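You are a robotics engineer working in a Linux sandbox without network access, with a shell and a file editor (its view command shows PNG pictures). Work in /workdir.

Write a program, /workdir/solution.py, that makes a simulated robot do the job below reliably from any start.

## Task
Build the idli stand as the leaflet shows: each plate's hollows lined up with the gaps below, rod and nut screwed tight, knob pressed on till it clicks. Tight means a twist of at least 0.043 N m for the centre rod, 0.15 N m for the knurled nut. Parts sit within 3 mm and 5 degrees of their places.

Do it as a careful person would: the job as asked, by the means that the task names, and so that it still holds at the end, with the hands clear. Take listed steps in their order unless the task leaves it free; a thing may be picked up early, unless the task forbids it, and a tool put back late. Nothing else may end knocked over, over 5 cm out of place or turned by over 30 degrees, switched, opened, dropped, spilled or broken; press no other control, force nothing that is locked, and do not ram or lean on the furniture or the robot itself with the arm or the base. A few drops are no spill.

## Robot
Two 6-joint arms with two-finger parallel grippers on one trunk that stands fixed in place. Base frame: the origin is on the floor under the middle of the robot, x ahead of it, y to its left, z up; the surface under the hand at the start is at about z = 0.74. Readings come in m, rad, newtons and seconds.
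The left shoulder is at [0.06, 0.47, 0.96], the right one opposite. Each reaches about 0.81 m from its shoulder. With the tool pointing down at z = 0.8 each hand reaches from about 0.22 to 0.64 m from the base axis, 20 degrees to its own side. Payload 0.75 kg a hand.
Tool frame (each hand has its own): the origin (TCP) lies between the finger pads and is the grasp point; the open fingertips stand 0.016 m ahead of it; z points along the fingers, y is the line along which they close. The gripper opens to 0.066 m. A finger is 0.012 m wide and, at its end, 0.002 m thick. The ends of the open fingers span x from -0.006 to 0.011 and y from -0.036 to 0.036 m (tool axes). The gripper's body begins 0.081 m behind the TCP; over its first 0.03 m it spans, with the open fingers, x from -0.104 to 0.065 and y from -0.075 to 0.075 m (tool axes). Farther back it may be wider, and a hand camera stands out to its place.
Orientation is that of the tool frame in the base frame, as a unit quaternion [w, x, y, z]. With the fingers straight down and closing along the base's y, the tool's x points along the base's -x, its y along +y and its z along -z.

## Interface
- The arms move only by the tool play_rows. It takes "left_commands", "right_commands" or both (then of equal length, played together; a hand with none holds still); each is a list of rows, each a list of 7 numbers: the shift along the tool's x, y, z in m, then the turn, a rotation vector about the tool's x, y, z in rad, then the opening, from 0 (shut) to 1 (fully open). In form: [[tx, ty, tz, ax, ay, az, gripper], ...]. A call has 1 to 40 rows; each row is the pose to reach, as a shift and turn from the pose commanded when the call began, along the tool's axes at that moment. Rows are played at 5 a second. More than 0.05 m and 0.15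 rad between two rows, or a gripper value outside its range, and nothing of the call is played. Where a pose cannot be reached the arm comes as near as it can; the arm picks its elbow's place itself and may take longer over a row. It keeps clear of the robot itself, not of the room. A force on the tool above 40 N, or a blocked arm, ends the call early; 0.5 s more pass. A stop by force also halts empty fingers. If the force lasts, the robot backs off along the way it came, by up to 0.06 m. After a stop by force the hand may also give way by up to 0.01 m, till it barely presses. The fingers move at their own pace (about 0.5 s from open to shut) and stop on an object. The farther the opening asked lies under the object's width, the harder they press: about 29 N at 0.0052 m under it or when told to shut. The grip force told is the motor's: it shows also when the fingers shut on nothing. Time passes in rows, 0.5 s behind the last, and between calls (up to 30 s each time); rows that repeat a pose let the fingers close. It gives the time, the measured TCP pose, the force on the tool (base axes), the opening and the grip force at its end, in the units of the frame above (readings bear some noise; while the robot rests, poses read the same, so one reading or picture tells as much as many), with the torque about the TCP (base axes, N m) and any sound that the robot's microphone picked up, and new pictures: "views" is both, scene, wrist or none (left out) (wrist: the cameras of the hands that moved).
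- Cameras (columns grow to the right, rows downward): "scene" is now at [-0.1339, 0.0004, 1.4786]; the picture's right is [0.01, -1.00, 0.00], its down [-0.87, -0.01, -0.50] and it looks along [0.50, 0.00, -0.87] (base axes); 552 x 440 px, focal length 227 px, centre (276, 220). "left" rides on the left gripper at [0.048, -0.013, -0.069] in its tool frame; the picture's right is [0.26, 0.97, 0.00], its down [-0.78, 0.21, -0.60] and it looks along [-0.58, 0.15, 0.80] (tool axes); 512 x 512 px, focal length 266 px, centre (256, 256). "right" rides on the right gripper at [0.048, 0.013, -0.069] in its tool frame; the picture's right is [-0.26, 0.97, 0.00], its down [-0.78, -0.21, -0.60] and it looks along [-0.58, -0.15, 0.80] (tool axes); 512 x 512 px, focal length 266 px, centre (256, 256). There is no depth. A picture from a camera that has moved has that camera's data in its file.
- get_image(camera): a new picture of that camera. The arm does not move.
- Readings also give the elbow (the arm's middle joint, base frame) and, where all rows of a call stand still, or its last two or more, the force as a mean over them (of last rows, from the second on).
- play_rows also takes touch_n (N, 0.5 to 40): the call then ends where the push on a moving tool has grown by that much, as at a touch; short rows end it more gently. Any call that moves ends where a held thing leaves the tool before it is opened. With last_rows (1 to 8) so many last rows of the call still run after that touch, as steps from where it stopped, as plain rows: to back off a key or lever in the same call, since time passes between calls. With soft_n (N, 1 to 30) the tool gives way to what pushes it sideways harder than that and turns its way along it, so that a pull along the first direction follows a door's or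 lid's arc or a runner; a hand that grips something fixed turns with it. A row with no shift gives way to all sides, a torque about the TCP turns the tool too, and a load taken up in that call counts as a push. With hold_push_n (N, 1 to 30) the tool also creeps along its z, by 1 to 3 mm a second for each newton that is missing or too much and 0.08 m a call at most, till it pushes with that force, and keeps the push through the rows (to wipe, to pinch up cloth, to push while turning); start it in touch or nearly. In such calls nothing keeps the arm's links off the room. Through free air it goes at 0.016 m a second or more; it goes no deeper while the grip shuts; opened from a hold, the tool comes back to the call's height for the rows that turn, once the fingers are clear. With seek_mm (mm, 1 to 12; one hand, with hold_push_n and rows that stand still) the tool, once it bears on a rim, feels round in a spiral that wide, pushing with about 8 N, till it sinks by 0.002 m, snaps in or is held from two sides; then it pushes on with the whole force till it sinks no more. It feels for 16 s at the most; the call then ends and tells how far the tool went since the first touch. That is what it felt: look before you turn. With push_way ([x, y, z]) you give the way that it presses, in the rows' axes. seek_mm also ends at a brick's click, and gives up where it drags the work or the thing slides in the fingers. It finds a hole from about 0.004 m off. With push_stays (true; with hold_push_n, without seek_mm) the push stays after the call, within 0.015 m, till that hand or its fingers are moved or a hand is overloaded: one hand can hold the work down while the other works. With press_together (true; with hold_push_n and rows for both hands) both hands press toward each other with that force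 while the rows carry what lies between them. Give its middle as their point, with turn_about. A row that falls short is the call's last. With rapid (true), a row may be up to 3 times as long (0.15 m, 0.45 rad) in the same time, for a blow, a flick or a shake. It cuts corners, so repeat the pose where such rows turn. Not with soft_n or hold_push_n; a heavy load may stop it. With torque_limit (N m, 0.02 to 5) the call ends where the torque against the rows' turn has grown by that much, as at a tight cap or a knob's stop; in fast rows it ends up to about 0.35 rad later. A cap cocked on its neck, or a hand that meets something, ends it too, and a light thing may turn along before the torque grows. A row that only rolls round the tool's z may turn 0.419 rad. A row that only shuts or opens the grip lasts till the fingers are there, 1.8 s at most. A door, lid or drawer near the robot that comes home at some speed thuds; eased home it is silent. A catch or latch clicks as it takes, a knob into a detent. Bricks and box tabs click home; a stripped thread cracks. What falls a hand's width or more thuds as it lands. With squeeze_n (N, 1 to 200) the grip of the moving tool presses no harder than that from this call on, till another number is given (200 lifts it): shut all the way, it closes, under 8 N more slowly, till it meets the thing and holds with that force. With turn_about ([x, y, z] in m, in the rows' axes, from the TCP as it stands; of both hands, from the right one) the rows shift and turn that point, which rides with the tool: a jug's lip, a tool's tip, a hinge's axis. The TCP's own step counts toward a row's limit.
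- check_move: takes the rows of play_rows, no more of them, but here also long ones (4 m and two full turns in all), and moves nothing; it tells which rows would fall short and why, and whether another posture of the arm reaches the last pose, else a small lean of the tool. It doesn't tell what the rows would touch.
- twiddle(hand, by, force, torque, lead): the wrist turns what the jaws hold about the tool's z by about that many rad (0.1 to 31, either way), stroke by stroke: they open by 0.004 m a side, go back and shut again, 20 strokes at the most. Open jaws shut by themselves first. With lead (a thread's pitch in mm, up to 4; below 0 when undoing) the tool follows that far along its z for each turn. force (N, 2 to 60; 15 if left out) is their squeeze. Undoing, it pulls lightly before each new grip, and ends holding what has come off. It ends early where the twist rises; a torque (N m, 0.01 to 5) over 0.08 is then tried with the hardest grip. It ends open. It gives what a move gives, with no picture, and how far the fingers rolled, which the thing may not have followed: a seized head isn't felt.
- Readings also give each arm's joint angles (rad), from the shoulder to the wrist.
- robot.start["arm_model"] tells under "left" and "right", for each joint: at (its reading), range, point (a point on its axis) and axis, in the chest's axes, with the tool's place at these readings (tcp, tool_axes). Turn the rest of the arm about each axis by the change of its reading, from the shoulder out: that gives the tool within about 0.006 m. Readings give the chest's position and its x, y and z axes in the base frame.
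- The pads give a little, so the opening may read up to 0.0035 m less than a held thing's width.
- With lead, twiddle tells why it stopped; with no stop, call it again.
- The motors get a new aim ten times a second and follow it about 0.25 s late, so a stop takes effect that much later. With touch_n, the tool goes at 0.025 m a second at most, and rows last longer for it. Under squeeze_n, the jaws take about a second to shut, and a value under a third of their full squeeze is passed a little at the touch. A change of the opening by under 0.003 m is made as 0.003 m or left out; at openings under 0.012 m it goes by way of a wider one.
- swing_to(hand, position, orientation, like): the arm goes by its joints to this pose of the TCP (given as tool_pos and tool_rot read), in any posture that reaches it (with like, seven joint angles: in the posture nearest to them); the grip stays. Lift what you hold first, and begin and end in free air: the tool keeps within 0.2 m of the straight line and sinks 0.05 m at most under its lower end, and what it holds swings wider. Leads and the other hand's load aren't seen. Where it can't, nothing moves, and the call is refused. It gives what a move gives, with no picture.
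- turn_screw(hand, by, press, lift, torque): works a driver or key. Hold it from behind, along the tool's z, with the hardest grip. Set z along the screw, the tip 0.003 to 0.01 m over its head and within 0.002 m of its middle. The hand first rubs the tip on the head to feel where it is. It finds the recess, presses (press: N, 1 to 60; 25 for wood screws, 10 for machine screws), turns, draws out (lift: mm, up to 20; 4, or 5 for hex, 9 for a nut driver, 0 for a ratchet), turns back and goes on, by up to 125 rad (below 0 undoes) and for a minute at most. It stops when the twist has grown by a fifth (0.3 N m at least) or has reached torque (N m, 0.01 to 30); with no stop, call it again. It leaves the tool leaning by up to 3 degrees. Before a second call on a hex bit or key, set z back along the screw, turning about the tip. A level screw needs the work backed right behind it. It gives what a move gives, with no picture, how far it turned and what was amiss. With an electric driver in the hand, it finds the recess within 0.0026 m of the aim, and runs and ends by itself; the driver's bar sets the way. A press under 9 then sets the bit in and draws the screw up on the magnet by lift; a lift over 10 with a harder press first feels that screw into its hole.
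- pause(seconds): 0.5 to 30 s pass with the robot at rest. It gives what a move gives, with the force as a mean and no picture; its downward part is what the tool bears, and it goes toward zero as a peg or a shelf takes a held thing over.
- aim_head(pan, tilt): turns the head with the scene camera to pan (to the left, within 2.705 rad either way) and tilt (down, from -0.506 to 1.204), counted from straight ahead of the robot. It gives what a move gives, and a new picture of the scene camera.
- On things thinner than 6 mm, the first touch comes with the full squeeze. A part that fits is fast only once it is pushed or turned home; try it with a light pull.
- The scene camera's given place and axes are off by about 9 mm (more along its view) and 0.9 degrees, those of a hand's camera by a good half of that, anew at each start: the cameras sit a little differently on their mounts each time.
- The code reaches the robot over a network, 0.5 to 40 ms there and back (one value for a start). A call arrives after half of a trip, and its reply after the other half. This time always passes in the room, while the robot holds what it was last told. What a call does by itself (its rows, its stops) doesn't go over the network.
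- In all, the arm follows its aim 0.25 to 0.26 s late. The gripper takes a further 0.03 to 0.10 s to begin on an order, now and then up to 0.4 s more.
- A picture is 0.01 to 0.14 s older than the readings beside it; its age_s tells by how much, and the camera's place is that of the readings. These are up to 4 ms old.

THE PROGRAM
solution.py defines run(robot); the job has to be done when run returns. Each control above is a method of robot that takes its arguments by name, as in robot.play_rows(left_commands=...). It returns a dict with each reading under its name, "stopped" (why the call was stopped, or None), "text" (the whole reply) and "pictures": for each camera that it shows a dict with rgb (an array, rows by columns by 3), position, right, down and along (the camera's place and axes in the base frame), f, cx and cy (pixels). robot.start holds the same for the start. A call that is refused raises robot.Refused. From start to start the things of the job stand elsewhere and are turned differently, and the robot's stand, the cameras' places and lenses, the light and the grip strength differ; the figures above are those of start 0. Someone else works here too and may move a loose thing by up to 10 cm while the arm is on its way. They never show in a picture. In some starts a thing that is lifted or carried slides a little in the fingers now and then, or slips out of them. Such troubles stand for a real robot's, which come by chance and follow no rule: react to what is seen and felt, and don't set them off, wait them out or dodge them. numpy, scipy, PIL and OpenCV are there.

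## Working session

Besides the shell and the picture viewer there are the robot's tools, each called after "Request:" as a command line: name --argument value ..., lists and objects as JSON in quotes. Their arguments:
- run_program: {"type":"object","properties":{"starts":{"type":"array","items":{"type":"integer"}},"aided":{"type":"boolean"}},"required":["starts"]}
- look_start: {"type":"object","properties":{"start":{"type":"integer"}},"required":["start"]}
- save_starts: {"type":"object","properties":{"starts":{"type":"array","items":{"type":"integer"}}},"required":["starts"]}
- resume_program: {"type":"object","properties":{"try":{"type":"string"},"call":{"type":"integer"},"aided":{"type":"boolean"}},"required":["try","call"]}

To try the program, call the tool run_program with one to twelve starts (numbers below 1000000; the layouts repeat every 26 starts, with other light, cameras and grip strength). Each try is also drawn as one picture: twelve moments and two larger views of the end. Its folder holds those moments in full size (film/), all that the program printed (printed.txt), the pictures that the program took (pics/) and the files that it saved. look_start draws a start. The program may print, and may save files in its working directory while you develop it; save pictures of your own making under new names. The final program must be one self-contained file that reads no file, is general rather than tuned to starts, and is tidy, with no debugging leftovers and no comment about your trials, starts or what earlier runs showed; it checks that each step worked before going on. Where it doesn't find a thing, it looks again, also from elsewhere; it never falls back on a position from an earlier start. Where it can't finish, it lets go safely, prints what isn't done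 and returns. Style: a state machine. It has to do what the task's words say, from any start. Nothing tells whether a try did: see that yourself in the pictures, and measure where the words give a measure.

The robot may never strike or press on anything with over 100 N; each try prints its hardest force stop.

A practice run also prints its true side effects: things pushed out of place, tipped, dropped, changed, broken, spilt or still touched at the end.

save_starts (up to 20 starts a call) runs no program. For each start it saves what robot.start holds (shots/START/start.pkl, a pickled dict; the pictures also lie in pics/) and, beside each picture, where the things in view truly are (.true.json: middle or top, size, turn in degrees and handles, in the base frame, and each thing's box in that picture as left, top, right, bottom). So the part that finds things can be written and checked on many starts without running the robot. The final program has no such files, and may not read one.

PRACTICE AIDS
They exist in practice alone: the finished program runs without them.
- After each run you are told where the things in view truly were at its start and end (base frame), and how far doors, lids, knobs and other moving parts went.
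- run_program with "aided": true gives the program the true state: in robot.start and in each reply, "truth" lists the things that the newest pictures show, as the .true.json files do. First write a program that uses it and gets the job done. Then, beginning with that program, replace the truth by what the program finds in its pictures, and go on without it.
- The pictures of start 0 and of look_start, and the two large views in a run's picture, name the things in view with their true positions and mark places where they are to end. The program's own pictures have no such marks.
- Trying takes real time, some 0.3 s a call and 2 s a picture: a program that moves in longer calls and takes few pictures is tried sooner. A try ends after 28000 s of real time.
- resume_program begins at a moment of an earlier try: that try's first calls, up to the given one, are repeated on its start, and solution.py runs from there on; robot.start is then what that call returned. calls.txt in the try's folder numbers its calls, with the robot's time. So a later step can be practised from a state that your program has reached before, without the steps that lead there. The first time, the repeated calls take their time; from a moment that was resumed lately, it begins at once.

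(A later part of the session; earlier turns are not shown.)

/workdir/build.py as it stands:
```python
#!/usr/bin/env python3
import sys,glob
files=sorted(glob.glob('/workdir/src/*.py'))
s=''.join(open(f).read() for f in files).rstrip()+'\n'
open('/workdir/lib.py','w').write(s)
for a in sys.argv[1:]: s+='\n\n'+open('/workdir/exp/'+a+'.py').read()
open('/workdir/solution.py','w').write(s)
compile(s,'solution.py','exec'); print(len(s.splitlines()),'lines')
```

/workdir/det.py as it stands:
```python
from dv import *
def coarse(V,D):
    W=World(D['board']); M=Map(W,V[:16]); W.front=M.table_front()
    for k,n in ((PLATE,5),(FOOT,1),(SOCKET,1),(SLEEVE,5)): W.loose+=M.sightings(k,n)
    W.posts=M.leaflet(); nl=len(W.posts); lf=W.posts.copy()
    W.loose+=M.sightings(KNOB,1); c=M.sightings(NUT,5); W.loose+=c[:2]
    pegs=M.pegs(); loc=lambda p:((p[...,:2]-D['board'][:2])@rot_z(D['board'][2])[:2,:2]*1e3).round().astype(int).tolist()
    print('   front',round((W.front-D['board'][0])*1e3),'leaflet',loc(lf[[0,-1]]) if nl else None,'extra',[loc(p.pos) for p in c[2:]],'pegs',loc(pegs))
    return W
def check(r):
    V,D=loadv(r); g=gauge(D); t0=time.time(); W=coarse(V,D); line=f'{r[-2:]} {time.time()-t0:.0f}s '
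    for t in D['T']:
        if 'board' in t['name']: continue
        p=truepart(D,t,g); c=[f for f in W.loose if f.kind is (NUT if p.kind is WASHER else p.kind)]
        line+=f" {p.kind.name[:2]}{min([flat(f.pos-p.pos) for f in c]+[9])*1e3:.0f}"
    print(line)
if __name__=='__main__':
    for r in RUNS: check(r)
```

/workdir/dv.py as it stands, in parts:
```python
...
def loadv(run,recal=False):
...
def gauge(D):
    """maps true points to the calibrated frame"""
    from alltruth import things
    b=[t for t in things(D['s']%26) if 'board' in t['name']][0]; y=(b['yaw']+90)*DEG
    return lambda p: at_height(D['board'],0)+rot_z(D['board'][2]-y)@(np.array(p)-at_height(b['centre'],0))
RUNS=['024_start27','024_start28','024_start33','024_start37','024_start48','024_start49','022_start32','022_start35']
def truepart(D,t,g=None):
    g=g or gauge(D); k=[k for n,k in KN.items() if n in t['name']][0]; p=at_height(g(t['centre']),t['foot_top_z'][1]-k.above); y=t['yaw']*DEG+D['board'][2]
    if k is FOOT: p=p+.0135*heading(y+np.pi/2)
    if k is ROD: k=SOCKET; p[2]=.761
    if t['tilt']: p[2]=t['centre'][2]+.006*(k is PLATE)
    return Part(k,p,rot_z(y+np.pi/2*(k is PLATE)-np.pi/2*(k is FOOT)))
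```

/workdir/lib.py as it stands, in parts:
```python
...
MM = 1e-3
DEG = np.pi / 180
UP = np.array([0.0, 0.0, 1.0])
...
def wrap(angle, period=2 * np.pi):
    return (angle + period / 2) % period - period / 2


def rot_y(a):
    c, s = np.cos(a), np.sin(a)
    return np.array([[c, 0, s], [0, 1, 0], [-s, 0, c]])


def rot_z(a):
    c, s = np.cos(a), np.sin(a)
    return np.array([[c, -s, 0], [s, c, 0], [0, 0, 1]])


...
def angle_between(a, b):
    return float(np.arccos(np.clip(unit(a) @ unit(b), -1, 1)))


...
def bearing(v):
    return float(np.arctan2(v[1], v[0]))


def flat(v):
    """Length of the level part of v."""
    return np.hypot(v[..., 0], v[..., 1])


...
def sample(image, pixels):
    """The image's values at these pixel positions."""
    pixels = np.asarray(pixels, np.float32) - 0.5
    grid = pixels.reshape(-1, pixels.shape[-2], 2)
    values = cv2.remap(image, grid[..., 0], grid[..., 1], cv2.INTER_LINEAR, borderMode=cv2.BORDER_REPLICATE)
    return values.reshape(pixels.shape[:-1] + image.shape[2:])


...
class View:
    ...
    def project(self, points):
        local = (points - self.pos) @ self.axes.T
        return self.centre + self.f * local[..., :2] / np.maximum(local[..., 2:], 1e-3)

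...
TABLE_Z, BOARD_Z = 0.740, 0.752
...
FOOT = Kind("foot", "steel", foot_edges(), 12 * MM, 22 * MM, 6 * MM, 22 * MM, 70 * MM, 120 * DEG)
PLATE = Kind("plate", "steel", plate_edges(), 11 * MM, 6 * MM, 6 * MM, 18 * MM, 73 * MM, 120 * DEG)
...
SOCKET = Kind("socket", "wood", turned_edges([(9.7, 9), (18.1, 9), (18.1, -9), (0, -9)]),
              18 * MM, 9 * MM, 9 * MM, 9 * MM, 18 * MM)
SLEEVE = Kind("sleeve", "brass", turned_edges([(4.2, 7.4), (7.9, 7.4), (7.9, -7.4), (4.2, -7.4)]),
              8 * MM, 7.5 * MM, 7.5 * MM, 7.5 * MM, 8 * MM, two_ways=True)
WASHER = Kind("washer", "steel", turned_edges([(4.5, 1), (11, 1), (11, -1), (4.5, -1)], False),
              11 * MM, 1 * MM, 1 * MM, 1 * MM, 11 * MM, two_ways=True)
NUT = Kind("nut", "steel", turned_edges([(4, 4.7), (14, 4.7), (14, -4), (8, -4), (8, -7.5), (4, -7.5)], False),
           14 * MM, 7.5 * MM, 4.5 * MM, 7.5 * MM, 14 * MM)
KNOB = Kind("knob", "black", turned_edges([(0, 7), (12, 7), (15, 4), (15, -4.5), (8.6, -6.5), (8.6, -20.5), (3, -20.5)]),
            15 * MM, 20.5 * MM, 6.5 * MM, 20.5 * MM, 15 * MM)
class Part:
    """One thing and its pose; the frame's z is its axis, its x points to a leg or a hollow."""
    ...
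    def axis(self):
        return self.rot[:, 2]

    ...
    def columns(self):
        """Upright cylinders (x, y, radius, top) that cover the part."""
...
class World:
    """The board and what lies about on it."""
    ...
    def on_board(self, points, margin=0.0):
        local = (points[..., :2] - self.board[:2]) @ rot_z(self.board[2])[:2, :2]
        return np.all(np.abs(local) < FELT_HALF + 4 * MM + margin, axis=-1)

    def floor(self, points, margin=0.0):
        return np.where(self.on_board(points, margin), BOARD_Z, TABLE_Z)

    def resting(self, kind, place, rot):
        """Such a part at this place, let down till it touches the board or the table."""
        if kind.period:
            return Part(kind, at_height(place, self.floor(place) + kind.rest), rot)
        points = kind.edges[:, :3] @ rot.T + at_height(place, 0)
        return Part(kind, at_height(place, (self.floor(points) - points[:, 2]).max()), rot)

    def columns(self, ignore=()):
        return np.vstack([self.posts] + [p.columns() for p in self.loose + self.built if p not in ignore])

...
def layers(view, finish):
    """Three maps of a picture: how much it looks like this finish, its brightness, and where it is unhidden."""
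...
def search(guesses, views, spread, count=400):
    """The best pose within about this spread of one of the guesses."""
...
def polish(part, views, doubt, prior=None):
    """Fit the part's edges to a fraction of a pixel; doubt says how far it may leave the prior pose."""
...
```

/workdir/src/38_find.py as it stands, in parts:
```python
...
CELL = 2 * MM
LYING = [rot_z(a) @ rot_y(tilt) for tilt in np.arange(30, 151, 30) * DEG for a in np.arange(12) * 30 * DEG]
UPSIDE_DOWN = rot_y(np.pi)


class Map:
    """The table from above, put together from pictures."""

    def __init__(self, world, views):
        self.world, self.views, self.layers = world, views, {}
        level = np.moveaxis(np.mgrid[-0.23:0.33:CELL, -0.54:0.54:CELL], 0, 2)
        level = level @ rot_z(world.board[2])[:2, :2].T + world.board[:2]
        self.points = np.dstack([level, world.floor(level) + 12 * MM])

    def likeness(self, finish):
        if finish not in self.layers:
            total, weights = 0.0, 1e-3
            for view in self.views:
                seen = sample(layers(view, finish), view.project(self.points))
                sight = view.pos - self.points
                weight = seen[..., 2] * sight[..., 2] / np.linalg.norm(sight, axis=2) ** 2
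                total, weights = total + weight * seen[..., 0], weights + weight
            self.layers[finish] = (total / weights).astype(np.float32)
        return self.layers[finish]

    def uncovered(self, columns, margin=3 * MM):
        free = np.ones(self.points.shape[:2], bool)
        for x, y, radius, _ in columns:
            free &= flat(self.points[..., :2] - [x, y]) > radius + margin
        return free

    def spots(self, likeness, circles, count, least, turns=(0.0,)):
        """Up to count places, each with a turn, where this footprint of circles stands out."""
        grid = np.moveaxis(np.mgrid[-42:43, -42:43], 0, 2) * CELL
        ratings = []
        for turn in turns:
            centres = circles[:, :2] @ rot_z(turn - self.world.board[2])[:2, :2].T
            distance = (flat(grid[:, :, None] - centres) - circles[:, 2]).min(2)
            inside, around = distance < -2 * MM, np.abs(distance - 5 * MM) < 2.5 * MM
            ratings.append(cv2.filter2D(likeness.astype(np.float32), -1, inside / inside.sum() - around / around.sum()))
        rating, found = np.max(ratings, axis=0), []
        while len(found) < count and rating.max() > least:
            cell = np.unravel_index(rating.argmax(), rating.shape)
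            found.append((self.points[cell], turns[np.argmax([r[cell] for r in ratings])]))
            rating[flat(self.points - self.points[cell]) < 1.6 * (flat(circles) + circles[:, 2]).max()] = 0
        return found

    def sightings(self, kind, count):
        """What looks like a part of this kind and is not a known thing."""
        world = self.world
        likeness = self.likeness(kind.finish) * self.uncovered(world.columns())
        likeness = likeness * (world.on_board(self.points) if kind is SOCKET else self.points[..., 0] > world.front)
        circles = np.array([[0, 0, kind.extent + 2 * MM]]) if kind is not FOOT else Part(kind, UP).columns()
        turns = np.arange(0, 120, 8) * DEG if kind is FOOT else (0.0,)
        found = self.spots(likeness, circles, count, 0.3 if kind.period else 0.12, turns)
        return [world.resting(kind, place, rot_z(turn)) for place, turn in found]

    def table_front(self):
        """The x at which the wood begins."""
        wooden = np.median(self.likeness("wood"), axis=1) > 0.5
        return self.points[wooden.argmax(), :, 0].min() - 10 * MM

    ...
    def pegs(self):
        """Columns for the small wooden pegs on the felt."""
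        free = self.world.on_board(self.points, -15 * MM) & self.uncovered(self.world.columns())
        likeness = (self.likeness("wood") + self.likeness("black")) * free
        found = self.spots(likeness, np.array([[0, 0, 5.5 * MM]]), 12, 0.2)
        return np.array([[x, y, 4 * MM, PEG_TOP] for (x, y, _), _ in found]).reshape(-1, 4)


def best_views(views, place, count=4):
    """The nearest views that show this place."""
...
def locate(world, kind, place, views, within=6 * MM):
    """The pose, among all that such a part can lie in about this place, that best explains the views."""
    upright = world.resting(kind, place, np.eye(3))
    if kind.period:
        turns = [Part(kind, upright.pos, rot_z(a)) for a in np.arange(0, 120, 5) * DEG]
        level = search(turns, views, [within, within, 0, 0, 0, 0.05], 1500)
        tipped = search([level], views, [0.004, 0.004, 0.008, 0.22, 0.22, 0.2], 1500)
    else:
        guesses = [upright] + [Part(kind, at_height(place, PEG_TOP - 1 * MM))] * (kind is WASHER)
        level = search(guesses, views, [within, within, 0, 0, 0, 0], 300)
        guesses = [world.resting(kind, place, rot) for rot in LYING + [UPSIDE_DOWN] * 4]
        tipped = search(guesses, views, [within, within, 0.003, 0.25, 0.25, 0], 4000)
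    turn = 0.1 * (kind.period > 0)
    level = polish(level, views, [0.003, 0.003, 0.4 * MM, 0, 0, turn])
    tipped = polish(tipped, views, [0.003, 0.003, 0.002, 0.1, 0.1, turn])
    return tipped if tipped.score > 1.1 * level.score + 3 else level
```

```bash
cd /workdir; python3 - <<'E'
p='src/38_find.py'; s=open(p).read()
a=s.index('class Map'); b=s.index('    def spots')
s=s[:a]+'''class Map:
    """The table from above, put together from pictures."""
    CORNER = np.array([-0.23, -0.54])

    def __init__(self, world, views):
        self.world, self.layers, self.axes = world, {}, rot_z(world.board[2])[:2, :2]
        level = (np.moveaxis(np.mgrid[:280, :540], 0, 2) * CELL + self.CORNER) @ self.axes.T + world.board[:2]
        self.points = np.dstack([level, world.floor(level) + 12 * MM]).astype(np.float32)
        self.sources = [(view, view.project(self.points).astype(np.float32),
                         (view.pos[2] - BOARD_Z) / ((view.pos - self.points) ** 2).sum(2)) for view in views]

    def likeness(self, finish):
        if finish not in self.layers:
            total, weights = 0.0, 1e-3
            for view, pixels, weight in self.sources:
                seen = sample(layers(view, finish), pixels)
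                total, weights = total + weight * seen[..., 2] * seen[..., 0], weights + weight * seen[..., 2]
            self.layers[finish] = (total / weights).astype(np.float32)
        return self.layers[finish]

    def uncovered(self, columns, margin=3 * MM):
        free = np.ones(self.points.shape[:2], np.uint8)
        cells = ((columns[:, :2] - self.world.board[:2]) @ self.axes - self.CORNER) / CELL
        for (row, column), radius in zip(cells, (columns[:, 2] + margin) / CELL):
            cv2.circle(free, (round(column), round(row)), round(radius), 0, -1)
        return free > 0

'''+s[b:]
a=s.index('    def sightings'); b=s.index('    def table_front')
s=s[:a]+'''    def sightings(self, kind, count):
        """What looks like a part of this kind and is not a known thing."""
        world, ahead = self.world, self.points[..., 0]
        likeness = self.likeness(kind.finish) * self.uncovered(world.columns())
        within = world.on_board(self.points, -0.02) if kind is SOCKET else (ahead > world.front) & (ahead < world.board[0] + 0.25)
        circles = np.array([[0, 0, kind.extent + 2 * MM]]) if kind is not FOOT else Part(kind, UP).columns()
        turns = np.arange(0, 120, 8) * DEG if kind is FOOT else (0.0,)
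        found = self.spots(likeness * (ahead > world.front), within, circles, count, 0.3 if kind.period else 0.12, turns)
        return [world.resting(kind, place, rot_z(turn)) for place, turn in found]

'''+s[b:]
s=s.replace("def spots(self, likeness, circles,","def spots(self, likeness, within, circles,").replace("np.max(ratings, axis=0), []","np.max(ratings, axis=0) * within, []")
s=s.replace(".min() - 10 * MM",".mean() + 2 * MM")
s=s.replace("(ahead > world.front) & (ahead < world.board[0] + 0.25)","ahead < world.board[0] + 0.25")
s=s.replace('''self.uncovered(self.world.columns())
        likeness = (self.likeness("wood") + self.likeness("black")) * free
        found = self.spots(likeness, np.array([[0, 0, 5.5 * MM]]), 12, 0.2)''','''self.uncovered(self.world.columns(), 7 * MM)
        found = self.spots(self.likeness("wood"), free, np.array([[0, 0, 5 * MM]]), 12, 0.1)''')
s=s.replace("            found.append((self.points[cell],","            print(round(float(rating.max()),2),end=' ')\n            found.append((self.points[cell].astype(float),")
open(p,'w').write(s)
E
./build.py; python3 det.py
```

```text
1023 lines
0.91 0.9 0.84 0.79 0.62 0.91 0.52 0.66 0.65 0.63 0.62 0.58 0.75 0.83 0.65 0.2 0.18 0.18 0.39 0.37 0.33 0.31 0.31 0.23 0.14 0.13    front -194 leaflet [[300, -28], [320, 404]] extra [[-108, 538], [-194, -482], [-100, 434]] pegs [[-100, -182], [-98, -132], [10, -202], [-100, -232], [-104, 234], [-64, 186], [-100, -124], [-142, 412]]
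27 6s  fo2 pl3 sl2 pl3 sl3 pl3 sl2 pl2 sl2 pl5 sl3 wa1 so1 nu7 kn2
0.91 0.9 0.86 0.73 0.7 0.85 0.57 0.8 0.74 0.72 0.71 0.69 0.74 0.75 0.7 0.24 0.23 0.22 0.41 0.39 0.38 0.38 0.36 0.36 0.23    front -194 leaflet [[312, -28], [302, 388]] extra [[-120, 498], [-128, -460], [-154, -452]] pegs [[8, -200], [-100, -180], [-100, -230], [-104, 236], [-100, -130], [-66, 186], [86, -180]]
28 5s  fo0 pl0 sl4 pl1 sl1 pl1 sl1 pl3 sl2 pl1 sl1 wa1 so1 nu3 kn2
0.94 0.94 0.93 0.82 0.77 0.84 0.57 0.91 0.86 0.82 0.82 0.82 0.82 0.78 0.37 0.29 0.21 0.18 0.45 0.43 0.42 0.4 0.39 0.36 0.24 0.11    front -192 leaflet [[306, -76], [316, 276]] extra [[-128, 26], [-78, -438], [-104, -444]] pegs [[-104, 236], [-100, -228], [-64, 186], [-98, -130], [-98, -180], [10, -198], [88, -180], [-62, 178]]
33 5s  fo1 pl2 sl1 pl1 sl2 pl1 sl2 pl2 sl1 pl1 sl1 wa1 so1 nu87 kn239
0.94 0.94 0.93 0.9 0.79 0.81 0.56 0.79 0.74 0.74 0.74 0.67 0.79 0.77 0.67 0.12 0.38 0.37 0.33 0.32 0.31 0.3 0.15 0.12    front -192 leaflet [[326, 52], [322, 340]] extra [[-90, -486]] pegs [[-98, -130], [-104, 234], [10, -202], [-98, -232], [-64, 184], [-98, -182], [88, -182], [-98, -174]]
37 6s  fo1 pl0 sl2 pl1 sl1 pl0 sl4 pl1 sl1 pl0 sl0 wa1 so1 nu5 kn1
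0.89 0.86 0.85 0.74 0.67 0.82 0.52 0.88 0.83 0.67 0.61 0.55 0.77 0.8 0.57 0.19 0.19 0.18 0.29 0.29 0.27 0.26 0.26 0.23    front -196 leaflet [[272, -60], [280, 356]] extra [[-114, -484], [-72, -466], [-170, 478]] pegs [[-66, 184], [-106, 234], [-100, -128], [-100, -230], [6, -202], [-100, -182]]
48 5s  fo2 pl0 sl2 pl3 sl1 pl1 sl0 pl4 sl0 pl0 sl0 wa1 so1 nu3 kn2
0.94 0.92 0.89 0.89 0.78 0.75 0.51 0.83 0.79 0.76 0.76 0.22 0.79 0.91 0.74 0.31 0.28 0.24 0.39 0.35 0.34 0.32 0.29 0.28 0.16    front -188 leaflet [[300, 4], [326, 340]] extra [[-188, -420], [-150, -442], [-196, -504]] pegs [[-104, 234], [-100, -130], [-100, -230], [8, -200], [-98, -182], [-66, 186], [86, -180]]
49 5s  fo1 pl1 sl10 pl1 sl2 pl2 sl0 pl2 sl1 pl2 sl2 wa1 so1 nu1 kn1
0.9 0.81 0.8 0.77 0.74 0.9 0.5 0.85 0.82 0.79 0.77 0.68 0.79 0.93 0.78 0.4 0.32 0.3 0.32 0.31 0.29 0.25 0.23 0.16 0.14 0.12 0.1    front -196 leaflet [[264, 68], [224, 500]] extra [[256, 488], [254, 340], [256, 420]] pegs [[-104, 236], [-100, -130], [-98, -182], [-98, -230], [-66, 184], [8, -200], [88, -180], [-136, -410], [-144, -410]]
32 6s  fo1 pl1 sl0 pl3 sl1 pl1 sl1 pl5 sl1 pl3 sl3 wa1 so1 nu0 kn2
0.93 0.93 0.84 0.8 0.79 0.87 0.57 0.88 0.85 0.84 0.78 0.78 0.72 0.8 0.45 0.17 0.14 0.13 0.42 0.41 0.41 0.4 0.37 0.34 0.19 0.14 0.11    front -198 leaflet [[294, -44], [326, 308]] extra [[-112, 438], [-178, 390], [-84, 438]] pegs [[-100, -130], [-100, -180], [-64, 186], [-100, -230], [-104, 236], [8, -200], [86, -182], [-104, 228], [-66, 178]]
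35 6s  fo1 pl2 sl1 pl2 sl1 pl1 sl2 pl5 sl1 pl2 sl2 wa1 so2 nu4 kn3
```

```bash
cd /workdir; python3 - <<'E'
p='src/38_find.py'; s=open(p).read()
a=s.index('    def sightings'); b=s.index('    def table_front')
s=s[:a]+'''    def sightings(self, kind, count):
        """What looks like a part of this kind and is not a known thing."""
        world, ahead = self.world, self.points[..., 0]
        likeness = np.maximum(self.likeness("steel"), self.likeness("black")) if kind in GREY else self.likeness(kind.finish)
        likeness = likeness * self.uncovered(world.columns(), 4 * MM) * (ahead > world.front - 0.02 * (kind is SLEEVE))
        within = world.on_board(self.points, -0.02) if kind is SOCKET else ahead < world.board[0] + 0.24
        circles = np.array([[0, 0, kind.extent + 2 * MM]]) if kind is not FOOT else Part(kind, UP).columns()
        turns = np.arange(0, 120, 8) * DEG if kind is FOOT else (0.0,)
        found = self.spots(likeness, within, circles, count, 0.3 if kind.period else 0.15, turns)
        return [world.resting(kind, place, rot_z(turn)) for place, turn in found]

'''+s[b:]
s=s.replace("            print(round(float(rating.max()),2),end=' ')\n","")
s=s.replace("< 1.6 * (flat(circles) + circles[:, 2]).max()]","< 1.3 * (flat(circles) + circles[:, 2]).max() + 3 * MM]").replace("12, 0.1)","12, 0.13)")
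s=s.replace("UPSIDE_DOWN = rot_y(np.pi)\n","UPSIDE_DOWN = rot_y(np.pi)\nGREY = (WASHER, NUT, KNOB)                   # these take a close look to tell apart\n")
open(p,'w').write(s)
s=open('det.py').read()
s=s.replace("W.loose+=M.sightings(KNOB,1); c=M.sightings(NUT,5); W.loose+=c[:2]","c=M.sightings(NUT,5); W.loose+=c[:3]").replace("c[2:]","c[3:]").replace("p.kind is WASHER","p.kind in GREY")
s=s.replace("'pegs',loc(pegs))","'pegs',len(pegs))")
open('det.py','w').write(s)
E
./build.py; cat > loc.py <<'E'
from dv import *
def desc(f,p,t):
    tilt=angle_between(f.axis,UP)/DEG; e=(f.pos-p.pos)*1e3
    if f.kind.two_ways: tilt=min(tilt,180-tilt)
    return f"{f.kind.name[:2]} {f.score:4.0f} m{f.match:.2f} t{tilt:3.0f} a{bearing(f.axis)/DEG*(tilt>1):4.0f} {e.round(1)}"
ims=[]
for r in RUNS[int(sys.argv[1])::2]:
    V,D=loadv(r); g=gauge(D); W=World(D['board'])
    for i,v in enumerate(V):
        t=v.e.get('t')
        if not t or v.tag[-1]=='2': continue
        p=truepart(D,t,g)
        if not (t['tilt'] and p.kind is not PLATE or p.kind in GREY): continue
        place=p.pos+np.random.uniform(-.003,.003,3); t0=time.time()
        vs=[v]+best_views(V[:16],place,2)
        F=sorted([locate(W,k,place,vs) for k in (GREY if p.kind in GREY else [p.kind])],key=lambda f:-f.score)
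        line=f"{r[-2:]} {p.kind.name[:2]} t{t['tilt']:3d} | "+desc(F[0],p,t)+' '+' '.join(f'{f.kind.name[:2]}{f.score:.0f}/{f.match:.2f}' for f in F[1:])
        if i+1<len(V) and V[i+1].tag[-1]=='2': line+=' || '+desc(locate(W,p.kind,place,[v,V[i+1]]),p,t)
        if t['tilt'] or F[0].kind is not p.kind or F[0].axis[2]<.99 or len(F)>1 and F[1].score>.7*F[0].score: print(line,round(time.time()-t0))
E
export OMP_NUM_THREADS=1 OPENBLAS_NUM_THREADS=1; python3 det.py | grep -v front; python3 loc.py 0 > /tmp/a.txt & python3 loc.py 1; wait; cat /tmp/a.txt
```

```text
1024 lines
27 5s  fo2 pl3 sl2 pl3 sl3 pl3 sl2 pl2 sl2 pl5 sl3 wa1 so1 nu7 kn1
28 5s  fo0 pl0 sl0 pl1 sl1 pl1 sl1 pl3 sl2 pl1 sl1 wa1 so1 nu3 kn1
33 5s  fo1 pl2 sl1 pl1 sl2 pl1 sl2 pl2 sl1 pl1 sl1 wa1 so1 nu0 kn1
37 5s  fo1 pl0 sl2 pl1 sl1 pl0 sl0 pl1 sl1 pl0 sl0 wa1 so1 nu5 kn1
48 5s  fo2 pl0 sl2 pl3 sl1 pl1 sl0 pl4 sl0 pl0 sl0 wa1 so1 nu3 kn2
49 6s  fo1 pl1 sl2 pl1 sl2 pl2 sl0 pl2 sl1 pl2 sl2 wa1 so1 nu1 kn1
32 5s  fo1 pl1 sl0 pl3 sl1 pl1 sl1 pl5 sl1 pl3 sl3 wa1 so1 nu0 kn2
35 5s  fo1 pl2 sl1 pl2 sl1 pl1 sl2 pl5 sl1 pl2 sl2 wa1 so2 nu2 kn1
28 sl t 90 | sl   83 m0.32 t  0 a   0 [ 0.1 -0.2 -0.6]  || sl   61 m0.40 t 88 a-179 [-0.1 -0.4 -1.3] 3
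37 nu t 46 | wa   82 m0.30 t 24 a-166 [-2.6 -1.1  1.7] nu74/0.37 kn4/0.01 || nu   58 m0.49 t 48 a   0 [0.8 0.4 1.7] 5
37 sl t 90 | sl  108 m0.41 t 87 a   1 [-0.5  0.3  0.3]  || sl   80 m0.52 t 87 a 180 [ 0.4  0.2 -0.4] 3
49 sl t 90 | sl   75 m0.29 t  0 a   0 [ 0.7 -0.3 -0.6]  || sl   39 m0.26 t 89 a-180 [ 0.4 -1.2 -0.3] 2
35 nu t 90 | nu   99 m0.48 t 92 a 178 [-0.4  0.7  0.1] wa42/0.14 kn-4/-0.01 || nu   64 m0.45 t 95 a 180 [0.1 0.6 0.2] 9
35 wa t  0 | wa  163 m0.50 t  0 a  -0 [ 0.2 -0.   0.1] nu117/0.35 kn3/0.01 || wa  127 m0.63 t  0 a   0 [ 0.2 -0.2  0.5] 7
27 nu t 52 | wa   82 m0.32 t 25 a 171 [-4.5 -2.1  4.8] nu76/0.34 kn-19/-0.05 || nu   59 m0.45 t 58 a   3 [ 0.2 -1.9  0.1] 8
33 sl t 90 | sl   71 m0.27 t  0 a  -0 [ 1.   0.8 -0.6]  || sl   69 m0.45 t 89 a-180 [0.8 0.1 0.2] 5
48 nu t 29 | nu  151 m0.42 t 29 a-176 [-0.6  0.5  1.8] kn40/0.10 wa33/0.23 || nu  149 m0.60 t 29 a-178 [-0.6  0.6  1.4] 7
32 kn t180 | kn  204 m0.38 t177 a  -2 [ 1.2  1.9 -7.5] nu46/0.28 wa39/0.27 7
```

```bash
cd /workdir; python3 - <<'E'
p='src/38_find.py'; s=open(p).read()
s=s.replace('''        guesses = [world.resting(kind, place, rot) for rot in LYING + [UPSIDE_DOWN] * 4]
''','''        guesses = guesses if kind in (WASHER, SOCKET) else [world.resting(kind, place, rot) for rot in LYING + [UPSIDE_DOWN] * 4]
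''')
open(p,'w').write(s)
E
./build.py; cat > t.py <<'E'
from dv import *
from collections import defaultdict
S=defaultdict(list)
for r in RUNS[int(sys.argv[1])::2]:
    V,D=loadv(r); g=gauge(D); W=World(D['board']); E=defaultdict(list)
    for i,v in enumerate(V[:-1]):
        t=v.e.get('t')
        if not t or v.tag[-1]=='2' or V[i+1].tag[-1]!='2': continue
        p=truepart(D,t,g); w=V[i+1]
        if p.kind is PLATE:
            f=locate(W,PLATE,p.pos+np.random.uniform(-.004,.004,3),[v,w]); f1=locate(W,PLATE,p.pos+np.random.uniform(-.004,.004,3),[v])
            if t['tilt'] or f.axis[2]<.9999 or f1.axis[2]<.9999 or abs(wrap(f.yaw-p.yaw,120*DEG))>.03: print(r[-2:],'plate t',t['tilt'],*[f"| t{angle_between(x.axis,UP)/DEG:.1f} y{wrap(x.yaw-p.yaw,120*DEG)/DEG:.1f} m{x.match:.2f} {((x.pos-p.pos)*1e3).round(1)}" for x in(f,f1)])
        if t['tilt']: continue
        if p.kind is not SOCKET and p.kind is not WASHER: p.pos[2]=W.floor(p.pos)+p.kind.rest if abs(W.floor(p.pos)+p.kind.rest-p.pos[2])<.003 else p.pos[2]
        tn=.05*(p.kind.period>0); q=search([p],[v,w],[.003,.003,0,0,0,tn],100)
        a,b=(polish(q,[u],[.003,.003,0,0,0,tn]) for u in(v,w)); c=polish(q,[v,w],[.003,.003,.003,0,0,tn])
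        S[p.kind.name].append(np.r_[flat(a.pos-b.pos),flat(a.pos-c.pos),c.pos[2]-p.pos[2]]*1e3); E[v.side].append((a.pos-p.pos)[:2]*1e3)
    print(r[-2:],{h:(np.mean(e,0).round(1).tolist(),np.std(e,0).round(1).tolist()) for h,e in E.items()})
for k,x in S.items(): x=np.array(x); print(k,len(x),'rms',np.sqrt((x**2).mean(0)),'max',np.abs(x).max(0),'dz',x[:,2].mean().round(2))
E
export OMP_NUM_THREADS=1 OPENBLAS_NUM_THREADS=1; python3 t.py 0 > /tmp/a.txt & python3 t.py 1; wait; cat /tmp/a.txt
```

```text
1024 lines
28 {'left': ([-0.0, -0.1], [0.3, 0.1]), 'right': ([-0.1, 0.5], [0.2, 0.3])}
37 plate t 3 | t3.4 y-0.3 m0.54 [-0.1 -0.   1. ] | t3.8 y-0.2 m0.43 [-0.4  0.   1.3]
37 plate t 10 | t9.9 y0.3 m0.54 [ 1.8 -0.6 -0.1] | t9.9 y0.3 m0.50 [ 1.7 -0.7  0.4]
37 {'left': ([0.6, -0.1], [0.3, 0.2]), 'right': ([0.6, -0.0], [0.1, 0.1])}
49 plate t 11 | t10.8 y-8.6 m0.25 [-0.5 -1.4  0.3] | t10.7 y0.1 m0.65 [-0.5 -1.3 -0.1]
49 {'left': ([0.8, -1.1], [0.6, 0.5]), 'right': ([-0.4, 0.2], [0.9, 0.6])}
35 plate t 8 | t8.0 y-57.1 m0.05 [-0.1  0.2  0.8] | t8.1 y-1.2 m0.25 [-0.5  0.5  0.6]
35 plate t 4 | t3.9 y-0.3 m0.38 [ 0.6 -0.5  1.2] | t3.3 y-0.2 m0.42 [ 0.7 -0.2  0.6]
35 {'left': ([2.0, 0.2], [0.6, 0.5]), 'right': ([0.4, 0.5], [0.3, 0.6])}
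plate 10 rms [0.49 0.29 0.32] max [1.04 0.56 0.53] dz -0.09
socket 3 rms [0.59 0.3  1.63] max [0.8  0.48 2.16] dz 1.07
sleeve 16 rms [0.51 0.33 0.58] max [0.83 1.12 1.39] dz 0.15
knob 3 rms [0.28 0.22 0.43] max [0.33 0.32 0.48] dz -0.43
washer 4 rms [0.59 0.22 0.48] max [0.73 0.32 0.59] dz 0.29
nut 2 rms [0.4  0.44 0.43] max [0.48 0.6  0.57] dz -0.18
foot 4 rms [0.65 0.33 0.62] max [0.95 0.45 0.79] dz -0.3
27 plate t 11 | t10.8 y41.1 m-0.05 [-2.5 -1.1  0.9] | t10.7 y-0.5 m0.14 [-2.6 -1.   1.2]
27 {'left': ([1.3, 0.3], [1.3, 0.8]), 'right': ([-1.3, -0.3], [0.9, 0.6])}
33 {'left': ([0.4, -0.3], [0.3, 0.1]), 'right': ([0.3, 0.2], [0.3, 0.3])}
48 {'left': ([0.2, -0.2], [0.5, 0.3]), 'right': ([0.0, 0.3], [0.2, 0.2])}
32 plate t 4 | t3.9 y-1.0 m0.57 [ 2.5  1.2 -0.4] | t3.6 y-1.1 m0.60 [ 2.4  1.1 -0.1]
32 {'left': ([-1.3, -0.4], [0.5, 0.6]), 'right': ([0.5, 0.9], [0.4, 0.7])}
plate 13 rms [0.71 0.19 0.4 ] max [2.11 0.34 0.7 ] dz -0.22
sleeve 19 rms [0.59 0.38 0.53] max [1.27 0.91 1.06] dz 0.02
socket 3 rms [0.54 0.22 1.3 ] max [0.74 0.34 1.72] dz 1.23
foot 4 rms [0.55 0.41 0.67] max [0.76 0.72 1.  ] dz -0.46
washer 4 rms [0.65 0.36 0.67] max [0.94 0.68 1.06] dz 0.15
knob 3 rms [0.34 0.21 0.23] max [0.45 0.29 0.35] dz 0.12
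nut 2 rms [0.2  0.17 0.43] max [0.24 0.21 0.54] dz -0.41
```

```bash
cd /workdir && wc -l src/*.py exp/*.py *.py
```

```text
    16 src/00_head.py
   125 src/10_kin.py
    58 src/15_view.py
   196 src/20_arm.py
   139 src/30_calib.py
   172 src/35_parts.py
   128 src/37_fit.py
   109 src/38_find.py
    83 src/40_route.py
    10 exp/cal.py
    22 exp/close.py
    29 exp/collect.py
    89 exp/common.py
    20 exp/ctl.py
    30 exp/pl.py
    18 exp/rod.py
    10 exp/step.py
    17 exp/tw.py
    16 alltruth.py
     8 build.py
    41 cal1.py
    25 cal2.py
    44 cal3.py
    71 design.py
    18 det.py
    42 dims.py
    77 dv.py
    42 fing.py
  1024 lib.py
    19 loc.py
    20 m.py
    12 mkcal.py
    12 mont.py
  1024 solution.py
    19 t.py
    15 v.py
  3800 total
```

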